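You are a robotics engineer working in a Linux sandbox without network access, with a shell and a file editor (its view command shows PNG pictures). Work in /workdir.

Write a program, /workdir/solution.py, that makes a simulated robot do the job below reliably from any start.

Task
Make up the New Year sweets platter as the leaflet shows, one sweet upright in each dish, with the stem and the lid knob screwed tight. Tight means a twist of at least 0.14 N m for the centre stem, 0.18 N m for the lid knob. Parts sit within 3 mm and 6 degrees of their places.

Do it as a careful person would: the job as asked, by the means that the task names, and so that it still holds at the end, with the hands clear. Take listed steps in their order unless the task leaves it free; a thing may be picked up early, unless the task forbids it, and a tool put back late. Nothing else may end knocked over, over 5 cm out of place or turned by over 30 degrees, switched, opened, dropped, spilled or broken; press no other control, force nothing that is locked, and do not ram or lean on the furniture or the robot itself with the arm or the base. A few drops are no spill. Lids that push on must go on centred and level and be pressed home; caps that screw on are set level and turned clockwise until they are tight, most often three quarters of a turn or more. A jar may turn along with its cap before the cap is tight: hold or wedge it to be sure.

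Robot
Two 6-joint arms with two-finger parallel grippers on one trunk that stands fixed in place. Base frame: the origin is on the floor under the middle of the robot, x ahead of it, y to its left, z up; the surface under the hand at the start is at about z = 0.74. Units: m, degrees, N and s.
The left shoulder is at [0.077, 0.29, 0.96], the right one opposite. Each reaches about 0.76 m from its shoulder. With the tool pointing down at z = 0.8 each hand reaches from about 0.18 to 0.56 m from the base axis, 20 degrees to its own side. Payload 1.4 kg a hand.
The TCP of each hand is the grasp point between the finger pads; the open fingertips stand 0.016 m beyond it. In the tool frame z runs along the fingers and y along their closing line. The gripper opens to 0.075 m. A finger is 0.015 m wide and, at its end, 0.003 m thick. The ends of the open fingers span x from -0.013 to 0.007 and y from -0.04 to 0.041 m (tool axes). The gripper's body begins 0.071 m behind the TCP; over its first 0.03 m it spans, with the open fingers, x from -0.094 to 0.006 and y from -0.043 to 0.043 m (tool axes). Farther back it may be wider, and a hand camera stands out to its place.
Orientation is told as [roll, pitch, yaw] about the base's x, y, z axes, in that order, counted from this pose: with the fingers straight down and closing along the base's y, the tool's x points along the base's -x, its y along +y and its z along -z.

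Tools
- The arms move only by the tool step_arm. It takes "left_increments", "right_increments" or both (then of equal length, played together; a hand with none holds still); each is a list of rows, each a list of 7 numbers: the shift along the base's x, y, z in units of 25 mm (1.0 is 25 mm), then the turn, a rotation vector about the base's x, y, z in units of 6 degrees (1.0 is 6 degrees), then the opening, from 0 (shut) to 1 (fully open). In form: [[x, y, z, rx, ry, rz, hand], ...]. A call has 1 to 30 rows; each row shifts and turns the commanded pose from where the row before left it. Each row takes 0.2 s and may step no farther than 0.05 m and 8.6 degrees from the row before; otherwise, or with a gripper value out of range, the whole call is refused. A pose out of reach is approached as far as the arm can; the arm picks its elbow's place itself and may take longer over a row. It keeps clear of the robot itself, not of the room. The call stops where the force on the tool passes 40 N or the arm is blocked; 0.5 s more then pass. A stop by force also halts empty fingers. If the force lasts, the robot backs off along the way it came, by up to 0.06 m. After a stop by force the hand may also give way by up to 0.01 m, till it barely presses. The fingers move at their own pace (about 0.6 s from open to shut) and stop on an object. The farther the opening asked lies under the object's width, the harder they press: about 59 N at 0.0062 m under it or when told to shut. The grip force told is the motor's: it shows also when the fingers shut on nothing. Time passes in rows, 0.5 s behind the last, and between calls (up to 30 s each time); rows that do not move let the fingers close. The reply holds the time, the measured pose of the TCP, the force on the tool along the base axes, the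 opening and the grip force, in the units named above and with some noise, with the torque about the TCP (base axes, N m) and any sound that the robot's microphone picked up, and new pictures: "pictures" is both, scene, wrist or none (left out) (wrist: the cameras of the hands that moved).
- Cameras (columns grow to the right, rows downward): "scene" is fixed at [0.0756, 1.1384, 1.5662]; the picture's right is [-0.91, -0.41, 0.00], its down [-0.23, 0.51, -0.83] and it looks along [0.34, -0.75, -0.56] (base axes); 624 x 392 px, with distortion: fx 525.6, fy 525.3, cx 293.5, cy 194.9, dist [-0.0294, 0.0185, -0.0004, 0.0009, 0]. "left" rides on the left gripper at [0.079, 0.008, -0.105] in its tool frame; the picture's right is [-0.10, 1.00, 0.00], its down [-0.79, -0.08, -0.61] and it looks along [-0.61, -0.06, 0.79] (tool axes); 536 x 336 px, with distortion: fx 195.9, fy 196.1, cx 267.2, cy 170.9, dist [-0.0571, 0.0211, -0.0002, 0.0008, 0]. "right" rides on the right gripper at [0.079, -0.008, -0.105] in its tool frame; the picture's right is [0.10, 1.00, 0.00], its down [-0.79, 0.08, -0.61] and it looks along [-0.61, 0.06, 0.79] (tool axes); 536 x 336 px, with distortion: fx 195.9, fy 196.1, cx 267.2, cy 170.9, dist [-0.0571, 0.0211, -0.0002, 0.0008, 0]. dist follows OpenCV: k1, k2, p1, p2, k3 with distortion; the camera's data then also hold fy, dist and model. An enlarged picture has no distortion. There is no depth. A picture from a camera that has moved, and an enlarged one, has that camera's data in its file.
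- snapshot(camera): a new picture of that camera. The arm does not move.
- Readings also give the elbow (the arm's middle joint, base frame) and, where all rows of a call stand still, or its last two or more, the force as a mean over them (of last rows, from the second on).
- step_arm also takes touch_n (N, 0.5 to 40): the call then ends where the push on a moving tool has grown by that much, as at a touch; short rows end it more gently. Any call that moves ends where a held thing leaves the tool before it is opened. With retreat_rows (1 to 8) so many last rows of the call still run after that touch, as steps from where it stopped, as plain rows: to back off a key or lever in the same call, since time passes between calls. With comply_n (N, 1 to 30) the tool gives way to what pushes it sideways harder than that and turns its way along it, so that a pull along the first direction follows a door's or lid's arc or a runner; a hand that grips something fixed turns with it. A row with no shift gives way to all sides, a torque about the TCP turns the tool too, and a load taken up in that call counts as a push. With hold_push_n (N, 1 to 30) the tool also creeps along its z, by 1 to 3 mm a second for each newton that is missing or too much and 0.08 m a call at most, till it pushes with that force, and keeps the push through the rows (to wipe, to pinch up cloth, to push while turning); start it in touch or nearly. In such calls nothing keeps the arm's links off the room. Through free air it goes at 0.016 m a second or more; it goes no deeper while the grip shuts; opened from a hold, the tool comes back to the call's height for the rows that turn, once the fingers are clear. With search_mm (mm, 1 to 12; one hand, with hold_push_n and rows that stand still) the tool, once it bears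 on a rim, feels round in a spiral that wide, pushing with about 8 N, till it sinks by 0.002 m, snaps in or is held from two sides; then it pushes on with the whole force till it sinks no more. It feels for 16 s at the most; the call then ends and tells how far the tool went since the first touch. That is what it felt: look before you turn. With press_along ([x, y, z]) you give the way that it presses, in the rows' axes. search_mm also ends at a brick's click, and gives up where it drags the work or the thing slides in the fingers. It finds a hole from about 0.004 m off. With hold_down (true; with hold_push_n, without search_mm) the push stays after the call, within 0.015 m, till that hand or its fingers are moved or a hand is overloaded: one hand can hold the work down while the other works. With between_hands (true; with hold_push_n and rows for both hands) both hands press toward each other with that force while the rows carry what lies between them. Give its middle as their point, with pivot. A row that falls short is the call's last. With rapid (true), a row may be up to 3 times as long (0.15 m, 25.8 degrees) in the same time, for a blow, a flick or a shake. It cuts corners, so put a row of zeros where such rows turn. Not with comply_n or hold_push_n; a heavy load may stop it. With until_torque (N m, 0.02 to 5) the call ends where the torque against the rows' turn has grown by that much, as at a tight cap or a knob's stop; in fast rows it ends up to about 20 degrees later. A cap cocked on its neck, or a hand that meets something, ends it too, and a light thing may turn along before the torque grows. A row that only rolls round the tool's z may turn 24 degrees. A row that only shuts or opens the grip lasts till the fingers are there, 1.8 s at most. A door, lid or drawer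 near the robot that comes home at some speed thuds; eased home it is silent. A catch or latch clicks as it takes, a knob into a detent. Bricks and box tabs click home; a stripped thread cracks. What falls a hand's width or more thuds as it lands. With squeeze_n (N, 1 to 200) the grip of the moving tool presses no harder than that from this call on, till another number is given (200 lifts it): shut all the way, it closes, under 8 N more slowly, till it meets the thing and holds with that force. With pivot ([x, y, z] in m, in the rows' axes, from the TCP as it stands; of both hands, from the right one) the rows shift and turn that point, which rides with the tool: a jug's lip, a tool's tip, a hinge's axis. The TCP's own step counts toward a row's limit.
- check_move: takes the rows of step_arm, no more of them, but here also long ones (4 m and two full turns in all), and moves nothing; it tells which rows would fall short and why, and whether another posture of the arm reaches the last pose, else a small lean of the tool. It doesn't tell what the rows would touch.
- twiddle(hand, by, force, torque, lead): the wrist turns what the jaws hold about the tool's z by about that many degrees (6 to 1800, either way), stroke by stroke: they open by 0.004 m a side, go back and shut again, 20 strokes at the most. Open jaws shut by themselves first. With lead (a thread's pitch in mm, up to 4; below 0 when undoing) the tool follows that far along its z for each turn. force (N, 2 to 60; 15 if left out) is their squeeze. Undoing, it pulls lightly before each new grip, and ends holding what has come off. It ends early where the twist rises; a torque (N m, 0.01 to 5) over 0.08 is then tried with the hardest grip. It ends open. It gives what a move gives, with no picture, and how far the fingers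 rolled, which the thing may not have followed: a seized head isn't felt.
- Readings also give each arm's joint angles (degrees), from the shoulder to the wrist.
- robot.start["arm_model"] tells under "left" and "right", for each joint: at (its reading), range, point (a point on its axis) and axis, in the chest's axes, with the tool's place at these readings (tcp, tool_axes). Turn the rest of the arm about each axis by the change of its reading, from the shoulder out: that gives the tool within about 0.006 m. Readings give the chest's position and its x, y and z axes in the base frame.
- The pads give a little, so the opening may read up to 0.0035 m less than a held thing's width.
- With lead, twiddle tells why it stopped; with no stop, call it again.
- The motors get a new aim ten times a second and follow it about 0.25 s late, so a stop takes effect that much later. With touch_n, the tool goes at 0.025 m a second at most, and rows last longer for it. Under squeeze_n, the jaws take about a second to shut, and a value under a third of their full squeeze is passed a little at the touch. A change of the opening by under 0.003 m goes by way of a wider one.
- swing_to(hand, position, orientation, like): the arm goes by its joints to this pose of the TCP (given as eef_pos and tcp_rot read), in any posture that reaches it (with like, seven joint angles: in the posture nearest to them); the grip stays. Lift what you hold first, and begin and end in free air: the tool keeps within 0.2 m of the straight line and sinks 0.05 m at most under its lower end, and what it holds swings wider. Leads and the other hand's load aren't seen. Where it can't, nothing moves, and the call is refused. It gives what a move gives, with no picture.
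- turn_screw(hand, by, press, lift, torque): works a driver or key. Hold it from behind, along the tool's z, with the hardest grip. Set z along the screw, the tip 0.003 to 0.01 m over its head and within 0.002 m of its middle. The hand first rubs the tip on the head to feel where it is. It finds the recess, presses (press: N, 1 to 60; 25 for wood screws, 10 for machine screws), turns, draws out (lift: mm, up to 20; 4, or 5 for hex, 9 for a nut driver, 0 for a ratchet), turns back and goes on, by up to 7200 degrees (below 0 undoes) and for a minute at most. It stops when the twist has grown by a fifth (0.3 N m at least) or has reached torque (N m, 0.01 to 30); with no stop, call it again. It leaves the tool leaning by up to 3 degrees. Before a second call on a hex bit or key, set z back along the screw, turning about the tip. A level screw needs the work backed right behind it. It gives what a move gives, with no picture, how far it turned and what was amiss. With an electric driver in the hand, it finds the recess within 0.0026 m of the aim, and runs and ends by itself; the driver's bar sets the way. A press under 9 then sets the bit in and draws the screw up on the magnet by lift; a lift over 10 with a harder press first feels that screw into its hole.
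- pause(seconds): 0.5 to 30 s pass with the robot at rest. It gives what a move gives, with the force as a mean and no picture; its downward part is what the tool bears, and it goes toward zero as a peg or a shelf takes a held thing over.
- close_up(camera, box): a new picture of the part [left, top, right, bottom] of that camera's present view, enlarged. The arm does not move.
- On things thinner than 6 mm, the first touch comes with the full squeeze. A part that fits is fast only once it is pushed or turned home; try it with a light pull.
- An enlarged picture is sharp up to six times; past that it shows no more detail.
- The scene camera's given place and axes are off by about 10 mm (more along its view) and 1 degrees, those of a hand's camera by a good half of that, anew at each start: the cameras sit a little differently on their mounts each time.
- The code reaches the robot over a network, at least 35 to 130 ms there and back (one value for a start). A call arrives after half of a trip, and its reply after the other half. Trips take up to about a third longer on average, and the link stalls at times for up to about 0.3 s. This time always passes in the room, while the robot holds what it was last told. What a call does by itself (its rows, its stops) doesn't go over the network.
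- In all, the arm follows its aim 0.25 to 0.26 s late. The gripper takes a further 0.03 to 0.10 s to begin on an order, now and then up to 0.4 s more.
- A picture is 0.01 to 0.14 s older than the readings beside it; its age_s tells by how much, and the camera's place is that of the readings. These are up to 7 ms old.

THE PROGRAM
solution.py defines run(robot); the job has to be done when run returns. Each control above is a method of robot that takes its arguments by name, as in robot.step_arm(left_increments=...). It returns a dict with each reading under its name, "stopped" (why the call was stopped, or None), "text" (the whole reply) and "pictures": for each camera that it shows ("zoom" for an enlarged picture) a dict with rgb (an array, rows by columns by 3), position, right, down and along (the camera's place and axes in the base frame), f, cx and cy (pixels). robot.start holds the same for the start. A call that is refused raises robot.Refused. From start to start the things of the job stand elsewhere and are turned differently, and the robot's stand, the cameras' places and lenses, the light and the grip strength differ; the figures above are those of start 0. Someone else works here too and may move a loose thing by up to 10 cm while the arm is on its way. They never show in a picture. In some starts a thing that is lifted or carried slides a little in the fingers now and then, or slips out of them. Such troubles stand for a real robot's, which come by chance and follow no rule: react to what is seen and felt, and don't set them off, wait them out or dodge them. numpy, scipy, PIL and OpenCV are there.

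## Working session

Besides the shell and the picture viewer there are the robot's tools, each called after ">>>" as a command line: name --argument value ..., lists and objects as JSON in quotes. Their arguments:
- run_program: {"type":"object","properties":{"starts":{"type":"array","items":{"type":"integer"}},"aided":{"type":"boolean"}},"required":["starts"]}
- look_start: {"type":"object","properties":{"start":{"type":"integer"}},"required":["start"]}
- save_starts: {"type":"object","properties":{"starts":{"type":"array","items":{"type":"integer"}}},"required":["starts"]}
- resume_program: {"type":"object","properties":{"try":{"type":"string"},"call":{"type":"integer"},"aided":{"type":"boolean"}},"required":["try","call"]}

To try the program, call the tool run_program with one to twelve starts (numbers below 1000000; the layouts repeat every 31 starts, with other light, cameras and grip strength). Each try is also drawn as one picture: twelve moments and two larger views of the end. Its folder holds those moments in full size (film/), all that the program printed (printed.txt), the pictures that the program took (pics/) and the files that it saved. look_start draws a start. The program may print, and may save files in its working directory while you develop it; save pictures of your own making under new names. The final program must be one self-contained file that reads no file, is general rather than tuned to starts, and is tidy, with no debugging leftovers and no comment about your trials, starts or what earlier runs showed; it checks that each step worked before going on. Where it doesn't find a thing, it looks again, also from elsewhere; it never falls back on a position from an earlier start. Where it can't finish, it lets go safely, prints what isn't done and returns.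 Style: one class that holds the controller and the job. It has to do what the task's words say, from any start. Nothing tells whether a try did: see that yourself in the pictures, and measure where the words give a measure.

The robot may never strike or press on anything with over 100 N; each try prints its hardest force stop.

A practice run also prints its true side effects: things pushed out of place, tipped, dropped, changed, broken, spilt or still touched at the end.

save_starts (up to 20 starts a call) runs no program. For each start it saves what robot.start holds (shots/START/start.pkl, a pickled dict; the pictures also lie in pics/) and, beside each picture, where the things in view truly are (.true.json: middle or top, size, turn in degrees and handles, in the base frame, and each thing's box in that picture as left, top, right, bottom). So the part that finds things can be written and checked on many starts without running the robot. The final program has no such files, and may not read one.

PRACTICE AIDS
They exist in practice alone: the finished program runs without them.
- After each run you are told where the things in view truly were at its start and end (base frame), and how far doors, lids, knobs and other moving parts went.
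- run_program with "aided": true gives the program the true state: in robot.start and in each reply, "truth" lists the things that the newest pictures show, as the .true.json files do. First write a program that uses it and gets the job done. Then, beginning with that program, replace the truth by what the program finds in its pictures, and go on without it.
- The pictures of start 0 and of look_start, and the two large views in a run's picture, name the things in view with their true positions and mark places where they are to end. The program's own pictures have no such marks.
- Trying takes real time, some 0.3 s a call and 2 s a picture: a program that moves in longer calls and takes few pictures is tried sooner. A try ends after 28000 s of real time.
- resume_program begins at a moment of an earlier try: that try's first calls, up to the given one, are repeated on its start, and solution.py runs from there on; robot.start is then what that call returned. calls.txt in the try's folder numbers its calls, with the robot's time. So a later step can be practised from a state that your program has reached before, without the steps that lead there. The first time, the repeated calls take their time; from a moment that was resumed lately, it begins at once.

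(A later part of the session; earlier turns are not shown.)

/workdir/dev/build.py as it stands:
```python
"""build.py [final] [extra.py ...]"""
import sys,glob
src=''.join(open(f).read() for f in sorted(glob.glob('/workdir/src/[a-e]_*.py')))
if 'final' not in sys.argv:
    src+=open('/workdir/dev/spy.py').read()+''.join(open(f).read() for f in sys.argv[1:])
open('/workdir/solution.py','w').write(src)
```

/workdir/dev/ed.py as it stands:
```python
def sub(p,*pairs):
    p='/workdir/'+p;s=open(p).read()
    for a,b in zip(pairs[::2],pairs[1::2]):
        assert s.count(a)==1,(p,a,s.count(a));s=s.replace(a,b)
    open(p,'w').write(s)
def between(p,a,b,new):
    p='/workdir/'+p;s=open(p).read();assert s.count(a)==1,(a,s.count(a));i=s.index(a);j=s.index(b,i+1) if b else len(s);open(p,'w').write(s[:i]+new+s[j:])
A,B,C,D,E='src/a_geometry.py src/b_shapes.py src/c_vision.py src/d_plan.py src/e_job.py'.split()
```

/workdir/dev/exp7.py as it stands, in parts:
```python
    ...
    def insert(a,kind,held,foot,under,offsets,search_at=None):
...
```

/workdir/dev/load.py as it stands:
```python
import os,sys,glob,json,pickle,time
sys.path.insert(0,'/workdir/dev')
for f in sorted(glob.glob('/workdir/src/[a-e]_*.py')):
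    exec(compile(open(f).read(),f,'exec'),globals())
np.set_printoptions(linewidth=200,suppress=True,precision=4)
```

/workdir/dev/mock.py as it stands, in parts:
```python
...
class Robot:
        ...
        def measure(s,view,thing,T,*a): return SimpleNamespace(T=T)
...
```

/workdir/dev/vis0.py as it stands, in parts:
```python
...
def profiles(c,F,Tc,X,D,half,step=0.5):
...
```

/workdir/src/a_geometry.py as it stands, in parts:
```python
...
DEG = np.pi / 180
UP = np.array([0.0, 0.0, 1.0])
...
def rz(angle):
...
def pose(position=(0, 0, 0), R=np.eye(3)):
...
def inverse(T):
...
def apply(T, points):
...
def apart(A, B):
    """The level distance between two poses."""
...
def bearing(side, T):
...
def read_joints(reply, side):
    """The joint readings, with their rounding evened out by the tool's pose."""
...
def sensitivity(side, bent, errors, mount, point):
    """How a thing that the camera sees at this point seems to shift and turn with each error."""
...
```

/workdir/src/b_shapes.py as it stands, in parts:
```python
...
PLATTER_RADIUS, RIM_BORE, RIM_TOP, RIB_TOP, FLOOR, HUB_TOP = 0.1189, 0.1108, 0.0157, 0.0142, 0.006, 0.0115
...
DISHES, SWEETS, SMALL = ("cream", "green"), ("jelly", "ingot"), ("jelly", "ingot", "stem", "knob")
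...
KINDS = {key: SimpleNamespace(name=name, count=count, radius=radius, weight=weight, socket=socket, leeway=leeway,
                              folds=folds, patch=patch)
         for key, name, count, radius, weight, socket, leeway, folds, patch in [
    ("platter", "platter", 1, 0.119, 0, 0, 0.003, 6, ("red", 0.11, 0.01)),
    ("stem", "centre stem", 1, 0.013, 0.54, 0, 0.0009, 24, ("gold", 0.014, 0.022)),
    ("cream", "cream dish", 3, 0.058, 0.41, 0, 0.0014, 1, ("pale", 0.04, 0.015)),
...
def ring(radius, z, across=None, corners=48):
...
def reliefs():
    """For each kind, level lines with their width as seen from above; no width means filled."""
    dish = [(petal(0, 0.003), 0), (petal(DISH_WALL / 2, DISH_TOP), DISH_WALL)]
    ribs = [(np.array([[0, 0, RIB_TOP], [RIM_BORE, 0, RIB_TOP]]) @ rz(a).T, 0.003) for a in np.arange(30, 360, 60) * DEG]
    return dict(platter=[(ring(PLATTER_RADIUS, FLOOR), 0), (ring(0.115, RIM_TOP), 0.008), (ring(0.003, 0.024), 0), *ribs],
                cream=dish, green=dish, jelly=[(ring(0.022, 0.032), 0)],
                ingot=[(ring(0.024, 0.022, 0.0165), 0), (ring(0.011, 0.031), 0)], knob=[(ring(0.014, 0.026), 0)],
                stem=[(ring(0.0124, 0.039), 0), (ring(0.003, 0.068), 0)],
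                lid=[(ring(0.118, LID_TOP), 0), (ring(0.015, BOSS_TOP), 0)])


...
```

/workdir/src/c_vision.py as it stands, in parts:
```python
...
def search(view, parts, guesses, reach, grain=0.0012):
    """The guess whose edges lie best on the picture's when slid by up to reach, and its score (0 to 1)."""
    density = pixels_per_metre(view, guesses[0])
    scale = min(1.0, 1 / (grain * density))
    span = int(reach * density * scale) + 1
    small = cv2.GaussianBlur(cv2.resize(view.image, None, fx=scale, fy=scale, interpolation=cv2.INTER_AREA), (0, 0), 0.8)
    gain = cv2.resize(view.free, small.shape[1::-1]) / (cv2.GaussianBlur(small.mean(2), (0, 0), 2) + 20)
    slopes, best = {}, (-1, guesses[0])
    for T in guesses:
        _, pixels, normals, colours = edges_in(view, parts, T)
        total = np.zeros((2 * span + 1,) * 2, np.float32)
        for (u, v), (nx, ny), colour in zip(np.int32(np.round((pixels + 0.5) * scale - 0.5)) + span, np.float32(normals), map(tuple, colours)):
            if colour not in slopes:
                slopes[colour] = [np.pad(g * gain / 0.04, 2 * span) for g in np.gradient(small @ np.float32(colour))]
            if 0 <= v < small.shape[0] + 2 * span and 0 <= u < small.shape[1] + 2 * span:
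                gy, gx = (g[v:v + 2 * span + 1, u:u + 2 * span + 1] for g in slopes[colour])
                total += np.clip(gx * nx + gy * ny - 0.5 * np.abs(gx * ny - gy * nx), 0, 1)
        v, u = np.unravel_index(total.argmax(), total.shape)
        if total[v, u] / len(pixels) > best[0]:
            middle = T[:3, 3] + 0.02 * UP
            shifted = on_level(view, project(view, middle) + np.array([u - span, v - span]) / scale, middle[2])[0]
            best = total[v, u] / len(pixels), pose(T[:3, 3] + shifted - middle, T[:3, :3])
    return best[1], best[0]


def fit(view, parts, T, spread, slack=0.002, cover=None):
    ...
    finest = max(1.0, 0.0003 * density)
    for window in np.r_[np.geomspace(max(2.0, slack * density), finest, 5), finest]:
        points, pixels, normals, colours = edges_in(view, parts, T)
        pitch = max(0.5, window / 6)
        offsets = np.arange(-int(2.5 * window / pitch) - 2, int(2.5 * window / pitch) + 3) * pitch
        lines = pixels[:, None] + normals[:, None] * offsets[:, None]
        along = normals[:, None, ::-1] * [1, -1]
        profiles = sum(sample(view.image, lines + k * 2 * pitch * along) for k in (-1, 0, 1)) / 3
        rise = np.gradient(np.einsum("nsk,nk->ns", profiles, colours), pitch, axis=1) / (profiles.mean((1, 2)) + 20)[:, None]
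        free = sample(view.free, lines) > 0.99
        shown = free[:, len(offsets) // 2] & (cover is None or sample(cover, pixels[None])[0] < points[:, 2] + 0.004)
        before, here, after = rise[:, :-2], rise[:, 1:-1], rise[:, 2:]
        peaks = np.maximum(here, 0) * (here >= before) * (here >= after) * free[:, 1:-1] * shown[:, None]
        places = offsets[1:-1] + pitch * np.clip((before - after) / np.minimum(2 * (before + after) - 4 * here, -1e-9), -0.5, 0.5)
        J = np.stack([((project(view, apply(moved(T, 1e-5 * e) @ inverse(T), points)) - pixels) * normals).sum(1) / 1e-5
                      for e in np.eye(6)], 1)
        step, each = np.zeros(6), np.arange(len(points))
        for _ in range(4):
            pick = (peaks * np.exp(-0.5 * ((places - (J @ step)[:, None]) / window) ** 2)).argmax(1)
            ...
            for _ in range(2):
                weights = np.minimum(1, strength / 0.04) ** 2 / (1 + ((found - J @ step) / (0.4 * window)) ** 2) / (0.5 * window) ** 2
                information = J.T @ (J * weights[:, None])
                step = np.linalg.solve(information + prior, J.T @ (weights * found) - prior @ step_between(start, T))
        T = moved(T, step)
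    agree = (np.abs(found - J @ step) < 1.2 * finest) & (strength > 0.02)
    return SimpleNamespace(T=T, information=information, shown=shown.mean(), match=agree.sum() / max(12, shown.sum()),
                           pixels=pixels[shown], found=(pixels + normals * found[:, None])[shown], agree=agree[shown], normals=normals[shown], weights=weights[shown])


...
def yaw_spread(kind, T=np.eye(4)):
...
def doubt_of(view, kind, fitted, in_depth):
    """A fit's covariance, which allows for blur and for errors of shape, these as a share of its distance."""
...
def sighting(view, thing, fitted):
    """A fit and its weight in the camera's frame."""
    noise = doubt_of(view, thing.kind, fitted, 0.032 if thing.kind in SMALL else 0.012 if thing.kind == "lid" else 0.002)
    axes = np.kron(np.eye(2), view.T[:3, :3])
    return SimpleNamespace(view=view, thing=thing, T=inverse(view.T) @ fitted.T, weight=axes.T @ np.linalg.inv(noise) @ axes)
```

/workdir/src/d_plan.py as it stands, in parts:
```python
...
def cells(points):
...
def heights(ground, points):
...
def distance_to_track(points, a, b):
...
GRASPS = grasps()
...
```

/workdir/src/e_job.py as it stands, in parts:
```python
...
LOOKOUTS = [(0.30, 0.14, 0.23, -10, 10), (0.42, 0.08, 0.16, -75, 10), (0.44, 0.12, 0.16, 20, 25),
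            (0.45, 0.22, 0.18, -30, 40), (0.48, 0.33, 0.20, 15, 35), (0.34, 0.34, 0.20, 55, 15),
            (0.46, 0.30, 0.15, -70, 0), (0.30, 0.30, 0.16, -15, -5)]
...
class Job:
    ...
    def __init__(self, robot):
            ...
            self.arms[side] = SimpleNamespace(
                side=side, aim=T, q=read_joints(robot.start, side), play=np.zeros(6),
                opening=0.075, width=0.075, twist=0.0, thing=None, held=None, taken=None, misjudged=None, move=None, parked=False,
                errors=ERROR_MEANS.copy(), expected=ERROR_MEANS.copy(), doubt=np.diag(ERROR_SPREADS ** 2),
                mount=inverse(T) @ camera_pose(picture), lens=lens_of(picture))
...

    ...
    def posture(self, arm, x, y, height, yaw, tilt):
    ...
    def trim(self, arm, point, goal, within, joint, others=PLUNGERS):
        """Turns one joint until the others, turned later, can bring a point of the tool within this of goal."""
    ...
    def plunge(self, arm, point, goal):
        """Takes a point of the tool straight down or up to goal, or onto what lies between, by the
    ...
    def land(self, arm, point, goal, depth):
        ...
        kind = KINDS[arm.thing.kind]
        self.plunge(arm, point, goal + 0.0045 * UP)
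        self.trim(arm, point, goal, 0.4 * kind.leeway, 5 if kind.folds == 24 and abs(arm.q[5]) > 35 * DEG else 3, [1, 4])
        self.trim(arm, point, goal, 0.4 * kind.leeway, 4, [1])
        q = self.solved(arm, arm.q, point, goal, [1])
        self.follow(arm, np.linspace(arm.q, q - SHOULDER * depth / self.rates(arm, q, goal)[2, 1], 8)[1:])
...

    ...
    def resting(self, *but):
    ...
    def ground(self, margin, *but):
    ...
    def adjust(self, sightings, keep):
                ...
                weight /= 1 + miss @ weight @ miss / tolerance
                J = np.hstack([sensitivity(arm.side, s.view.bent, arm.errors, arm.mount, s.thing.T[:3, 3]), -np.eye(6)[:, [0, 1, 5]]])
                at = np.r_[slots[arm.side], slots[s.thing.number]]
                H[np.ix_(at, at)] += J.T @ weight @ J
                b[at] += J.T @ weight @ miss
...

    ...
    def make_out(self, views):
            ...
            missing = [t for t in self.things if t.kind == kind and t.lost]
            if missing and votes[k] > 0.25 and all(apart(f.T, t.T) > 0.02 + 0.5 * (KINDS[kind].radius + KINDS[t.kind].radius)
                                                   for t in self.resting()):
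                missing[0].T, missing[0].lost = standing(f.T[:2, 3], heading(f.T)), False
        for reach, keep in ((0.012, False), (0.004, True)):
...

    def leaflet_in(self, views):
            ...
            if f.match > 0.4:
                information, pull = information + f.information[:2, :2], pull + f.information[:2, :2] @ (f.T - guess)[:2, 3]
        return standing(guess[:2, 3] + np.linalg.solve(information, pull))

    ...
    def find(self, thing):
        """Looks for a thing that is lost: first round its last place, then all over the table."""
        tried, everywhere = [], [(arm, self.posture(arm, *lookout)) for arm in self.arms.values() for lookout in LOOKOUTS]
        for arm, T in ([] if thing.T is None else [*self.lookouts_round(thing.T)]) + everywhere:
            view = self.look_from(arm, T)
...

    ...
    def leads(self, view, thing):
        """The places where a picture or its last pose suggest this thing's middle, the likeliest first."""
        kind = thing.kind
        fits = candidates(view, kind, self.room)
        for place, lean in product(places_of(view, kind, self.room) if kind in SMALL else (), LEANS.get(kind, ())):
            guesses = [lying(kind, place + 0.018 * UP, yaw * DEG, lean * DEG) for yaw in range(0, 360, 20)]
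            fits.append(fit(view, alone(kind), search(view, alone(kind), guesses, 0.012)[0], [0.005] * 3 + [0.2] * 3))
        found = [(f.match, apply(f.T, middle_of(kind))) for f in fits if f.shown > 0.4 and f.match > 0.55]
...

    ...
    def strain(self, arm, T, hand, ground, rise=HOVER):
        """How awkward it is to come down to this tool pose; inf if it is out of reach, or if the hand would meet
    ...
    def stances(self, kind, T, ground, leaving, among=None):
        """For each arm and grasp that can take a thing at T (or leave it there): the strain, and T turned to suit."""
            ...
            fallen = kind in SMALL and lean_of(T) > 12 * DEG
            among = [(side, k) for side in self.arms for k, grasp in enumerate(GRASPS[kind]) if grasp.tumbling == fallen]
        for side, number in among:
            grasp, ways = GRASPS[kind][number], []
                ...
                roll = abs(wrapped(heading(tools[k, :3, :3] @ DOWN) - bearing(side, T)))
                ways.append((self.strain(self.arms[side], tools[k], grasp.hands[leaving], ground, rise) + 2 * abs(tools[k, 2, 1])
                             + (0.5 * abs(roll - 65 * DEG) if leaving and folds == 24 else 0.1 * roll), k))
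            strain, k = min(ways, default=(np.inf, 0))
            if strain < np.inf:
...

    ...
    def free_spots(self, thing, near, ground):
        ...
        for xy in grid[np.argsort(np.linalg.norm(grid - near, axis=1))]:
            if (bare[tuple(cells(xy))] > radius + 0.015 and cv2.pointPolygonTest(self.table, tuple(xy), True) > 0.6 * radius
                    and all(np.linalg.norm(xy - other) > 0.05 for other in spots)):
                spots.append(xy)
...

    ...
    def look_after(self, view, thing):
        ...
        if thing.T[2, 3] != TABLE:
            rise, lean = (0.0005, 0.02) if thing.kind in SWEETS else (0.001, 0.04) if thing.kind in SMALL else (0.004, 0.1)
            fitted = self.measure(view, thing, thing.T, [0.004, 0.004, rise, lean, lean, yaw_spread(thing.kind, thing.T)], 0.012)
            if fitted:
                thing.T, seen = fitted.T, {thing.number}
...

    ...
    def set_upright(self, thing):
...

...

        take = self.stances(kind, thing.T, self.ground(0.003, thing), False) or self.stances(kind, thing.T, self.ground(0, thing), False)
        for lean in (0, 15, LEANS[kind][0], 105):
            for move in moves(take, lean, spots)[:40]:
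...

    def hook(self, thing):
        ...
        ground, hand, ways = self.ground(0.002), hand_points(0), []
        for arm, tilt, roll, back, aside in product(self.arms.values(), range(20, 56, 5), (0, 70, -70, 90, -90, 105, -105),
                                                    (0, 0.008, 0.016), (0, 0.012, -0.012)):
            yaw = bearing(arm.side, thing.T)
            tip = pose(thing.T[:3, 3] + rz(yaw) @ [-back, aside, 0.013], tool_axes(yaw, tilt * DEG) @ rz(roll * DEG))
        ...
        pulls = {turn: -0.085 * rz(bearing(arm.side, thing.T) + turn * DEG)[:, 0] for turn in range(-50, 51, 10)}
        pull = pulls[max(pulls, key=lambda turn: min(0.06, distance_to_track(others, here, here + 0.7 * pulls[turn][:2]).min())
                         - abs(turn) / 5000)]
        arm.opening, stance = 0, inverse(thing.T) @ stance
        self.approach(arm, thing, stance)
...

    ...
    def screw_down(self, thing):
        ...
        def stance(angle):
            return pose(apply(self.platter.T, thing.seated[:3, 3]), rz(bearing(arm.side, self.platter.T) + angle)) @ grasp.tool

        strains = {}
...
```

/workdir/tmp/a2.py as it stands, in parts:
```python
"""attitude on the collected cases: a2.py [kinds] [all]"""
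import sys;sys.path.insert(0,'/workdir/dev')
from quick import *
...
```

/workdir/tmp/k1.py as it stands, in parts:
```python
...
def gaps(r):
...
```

```bash
cd /workdir; cat > tmp/ed15.py <<'E'
import sys;sys.path.insert(0,'/workdir/dev')
from ed import *
sub(B,'''    ribs = [(np.array([[0, 0, RIB_TOP], [RIM_BORE, 0, RIB_TOP]]) @ rz(a).T, 0.003) for a in np.arange(30, 360, 60) * DEG]
    return dict(platter=[(ring(PLATTER_RADIUS, FLOOR), 0), (ring(0.115, RIM_TOP), 0.008), (ring(0.003, 0.024), 0), *ribs],
                cream=dish,''','''    platter = [(ring(PLATTER_RADIUS, FLOOR), 0), (ring(0.115, RIM_TOP), 0.008), (ring(0.003, 0.024), 0)]
    ribs = [(np.array([[0, 0, RIB_TOP], [RIM_BORE, 0, RIB_TOP]]) @ rz(a * DEG).T, 0.003) for a in range(30, 360, 60)]
    return dict(platter=platter + ribs, cream=dish,''')
sub(C,'''    small = cv2.GaussianBlur(cv2.resize(view.image, None, fx=scale, fy=scale, interpolation=cv2.INTER_AREA), (0, 0), 0.8)
''','''    small = cv2.resize(view.image, None, fx=scale, fy=scale, interpolation=cv2.INTER_AREA)
    small = cv2.GaussianBlur(small, (0, 0), 0.8)
''','''        for (u, v), (nx, ny), colour in zip(np.int32(np.round((pixels + 0.5) * scale - 0.5)) + span, np.float32(normals), map(tuple, colours)):
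''','''        corners = np.int32(np.round((pixels + 0.5) * scale - 0.5)) + span
        for (u, v), (nx, ny), colour in zip(corners, np.float32(normals), map(tuple, colours)):
''','''        rise = np.gradient(np.einsum("nsk,nk->ns", profiles, colours), pitch, axis=1) / (profiles.mean((1, 2)) + 20)[:, None]
''','''        rise = np.gradient(np.einsum("nsk,nk->ns", profiles, colours), pitch, axis=1)
        rise /= (profiles.mean((1, 2)) + 20)[:, None]
''','''        places = offsets[1:-1] + pitch * np.clip((before - after) / np.minimum(2 * (before + after) - 4 * here, -1e-9), -0.5, 0.5)
''','''        curvature = np.minimum(2 * (before + after) - 4 * here, -1e-9)
        places = offsets[1:-1] + pitch * np.clip((before - after) / curvature, -0.5, 0.5)
''','''                weights = np.minimum(1, strength / 0.04) ** 2 / (1 + ((found - J @ step) / (0.4 * window)) ** 2) / (0.5 * window) ** 2
''','''                misfit = (found - J @ step) / (0.4 * window)
                weights = np.minimum(1, strength / 0.04) ** 2 / (1 + misfit ** 2) / (0.5 * window) ** 2
''','''match=agree.sum() / max(12, shown.sum()),
                           pixels=pixels[shown], found=(pixels + normals * found[:, None])[shown], agree=agree[shown], normals=normals[shown], weights=weights[shown])''',
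'''match=agree.sum() / max(12, shown.sum()))''',
'''    noise = doubt_of(view, thing.kind, fitted, 0.032 if thing.kind in SMALL else 0.012 if thing.kind == "lid" else 0.002)
    axes = np.kron(np.eye(2), view.T[:3, :3])
    return SimpleNamespace(view=view, thing=thing, T=inverse(view.T) @ fitted.T, weight=axes.T @ np.linalg.inv(noise) @ axes)''',
'''    in_depth = 0.032 if thing.kind in SMALL else 0.012 if thing.kind == "lid" else 0.002
    axes, weight = np.kron(np.eye(2), view.T[:3, :3]), np.linalg.inv(doubt_of(view, thing.kind, fitted, in_depth))
    return SimpleNamespace(view=view, thing=thing, T=inverse(view.T) @ fitted.T, weight=axes.T @ weight @ axes)''')
sub(E,'''                side=side, aim=T, q=read_joints(robot.start, side), play=np.zeros(6),
                opening=0.075, width=0.075, twist=0.0, thing=None, held=None, taken=None, misjudged=None, move=None, parked=False,
''','''                side=side, aim=T, q=read_joints(robot.start, side), play=np.zeros(6), opening=0.075, width=0.075,
                twist=0.0, thing=None, held=None, taken=None, misjudged=None, move=None, parked=False,
''','''        self.plunge(arm, point, goal + 0.0045 * UP)
        self.trim(arm, point, goal, 0.4 * kind.leeway, 5 if kind.folds == 24 and abs(arm.q[5]) > 35 * DEG else 3, [1, 4])
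''','''        self.plunge(arm, point, goal + 0.0045 * UP)
        first = 5 if kind.folds == 24 and abs(arm.q[5]) > 35 * DEG else 3
        self.trim(arm, point, goal, 0.4 * kind.leeway, first, [1, 4])
''','''                J = np.hstack([sensitivity(arm.side, s.view.bent, arm.errors, arm.mount, s.thing.T[:3, 3]), -np.eye(6)[:, [0, 1, 5]]])
''','''                J = np.hstack([sensitivity(arm.side, s.view.bent, arm.errors, arm.mount, s.thing.T[:3, 3]),
                               -np.eye(6)[:, [0, 1, 5]]])
''','''            if missing and votes[k] > 0.25 and all(apart(f.T, t.T) > 0.02 + 0.5 * (KINDS[kind].radius + KINDS[t.kind].radius)
                                                   for t in self.resting()):
''','''            gaps = [apart(f.T, t.T) - 0.5 * (KINDS[kind].radius + KINDS[t.kind].radius) for t in self.resting()]
            if missing and votes[k] > 0.25 and min(gaps) > 0.02:
''','''                information, pull = information + f.information[:2, :2], pull + f.information[:2, :2] @ (f.T - guess)[:2, 3]
''','''                information += f.information[:2, :2]
                pull += f.information[:2, :2] @ (f.T - guess)[:2, 3]
''','''        tried, everywhere = [], [(arm, self.posture(arm, *lookout)) for arm in self.arms.values() for lookout in LOOKOUTS]
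''','''        tried = []
        everywhere = [(arm, self.posture(arm, *lookout)) for arm in self.arms.values() for lookout in LOOKOUTS]
''','''            among = [(side, k) for side in self.arms for k, grasp in enumerate(GRASPS[kind]) if grasp.tumbling == fallen]
''','''            among = product(self.arms, [k for k, grasp in enumerate(GRASPS[kind]) if grasp.tumbling == fallen])
''','''                ways.append((self.strain(self.arms[side], tools[k], grasp.hands[leaving], ground, rise) + 2 * abs(tools[k, 2, 1])
                             + (0.5 * abs(roll - 65 * DEG) if leaving and folds == 24 else 0.1 * roll), k))
''','''                strain = self.strain(self.arms[side], tools[k], grasp.hands[leaving], ground, rise)
                strain += 0.5 * abs(roll - 65 * DEG) if leaving and folds == 24 else 0.1 * roll
                ways.append((strain + 2 * abs(tools[k, 2, 1]), k))
''','''            if (bare[tuple(cells(xy))] > radius + 0.015 and cv2.pointPolygonTest(self.table, tuple(xy), True) > 0.6 * radius
''','''            if (heights(bare, xy) > radius + 0.015 and cv2.pointPolygonTest(self.table, tuple(xy), True) > 0.6 * radius
''','''            rise, lean = (0.0005, 0.02) if thing.kind in SWEETS else (0.001, 0.04) if thing.kind in SMALL else (0.004, 0.1)
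            fitted = self.measure(view, thing, thing.T, [0.004, 0.004, rise, lean, lean, yaw_spread(thing.kind, thing.T)], 0.012)
''','''            kind = thing.kind
            rise, lean = (0.0005, 0.02) if kind in SWEETS else (0.001, 0.04) if kind in SMALL else (0.004, 0.1)
            spread = [0.004, 0.004, rise, lean, lean, yaw_spread(kind, thing.T)]
            fitted = self.measure(view, thing, thing.T, spread, 0.012)
''','''        take = self.stances(kind, thing.T, self.ground(0.003, thing), False) or self.stances(kind, thing.T, self.ground(0, thing), False)
''','''        take = (self.stances(kind, thing.T, self.ground(0.003, thing), False)
                or self.stances(kind, thing.T, self.ground(0, thing), False))
''','''        for arm, tilt, roll, back, aside in product(self.arms.values(), range(20, 56, 5), (0, 70, -70, 90, -90, 105, -105),
                                                    (0, 0.008, 0.016), (0, 0.012, -0.012)):
''','''        tilts, rolls = range(20, 56, 5), (0, 70, -70, 90, -90, 105, -105)
        for arm, tilt, roll, back, aside in product(self.arms.values(), tilts, rolls,
                                                    (0, 0.008, 0.016), (0, 0.012, -0.012)):
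''','''        pull = pulls[max(pulls, key=lambda turn: min(0.06, distance_to_track(others, here, here + 0.7 * pulls[turn][:2]).min())
                         - abs(turn) / 5000)]
''','''        gaps = {turn: distance_to_track(others, here, here + 0.7 * pull[:2]).min() for turn, pull in pulls.items()}
        pull = pulls[max(pulls, key=lambda turn: min(0.06, gaps[turn]) - abs(turn) / 5000)]
''','''            return pose(apply(self.platter.T, thing.seated[:3, 3]), rz(bearing(arm.side, self.platter.T) + angle)) @ grasp.tool
''','''            axis = apply(self.platter.T, thing.seated[:3, 3])
            return pose(axis, rz(bearing(arm.side, self.platter.T) + angle)) @ grasp.tool
''')
E
python3 tmp/ed15.py; awk 'length>120{print FILENAME":"FNR": "$0}' src/*.py; export OMP_NUM_THREADS=1 OPENBLAS_NUM_THREADS=1; (python3 dev/mock.py 13 | cut -c1-300 &  python3 tmp/a2.py lid green; wait); python3 -m pyflakes --version; cat dev/report.py
```

```text
green right [0.96, 1.0, 1.0] | wrong [] | false []
lid right [0.91, 0.93] | wrong [] | false [0.02]
The platter is made up.
13 jeR*0.1 jeR*0.0 knR*0.2 drag[0.5  0.11][0.41 0.03] stR*0.5 stR0.1 crL0.5 crL0.2 HOOK crL*1.7 crL0.2 grL0.9 grL0.1 grL*2.2 grL1.3 jeL0.2 jeL0.3 jeR0.3 inL0.1 inR0.2 inR0.2 liR0.2 knR0.2 | calls 467 sim 1035 cpu 58
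"""report.py NNN: mishaps, stops and verdict of each try; tmp/v.png overlays first and last film frames (leaflet check)."""
import sys,glob,re,cv2,numpy as np
ims=[]
for d in sorted(glob.glob(f'/workdir/runs/{sys.argv[1]}_start*'),key=lambda d:int(d.split('start')[-1])):
    try: L=open(d+'/out.txt').read().split('\n')
    except OSError: L=open(d+'/printed.txt').read().split('\n');L=['0 0 PRINT '+l for l in L if l]
    print('==',d.split('/')[-1],'carries',sum(' carry ' in l for l in L),L[-2] if len(L)>1 else '')
    for l in L:
        if re.search('PRINT|VERDICT|!!|Error',l) and 'torque grew' not in l: print('  ',re.sub(' +',' ',l).replace('PRINT ','').replace('Trying again: ','').replace('; the commanded pose is now the measured one','')[:230])
    F=sorted(glob.glob(d+'/film/*.png'));a,b=cv2.imread(F[0]),cv2.imread(F[-1]);im=cv2.resize(cv2.addWeighted(a,.4,b,.6,0)[20:330,80:480],None,fx=.9,fy=.9);cv2.putText(im,d.split('start')[-1],(5,20),0,.7,(0,255,255),2);ims.append(im)
ims+=[ims[0]*0]*(-len(ims)%4);cv2.imwrite('/workdir/tmp/v.png',np.vstack([np.hstack(ims[k:k+4]) for k in range(0,len(ims),4)]))
python3.13: No module named pyflakes
```

```bash
cd /workdir; python3 dev/build.py; cp -r src old/src8
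```

```text
(no output)
```

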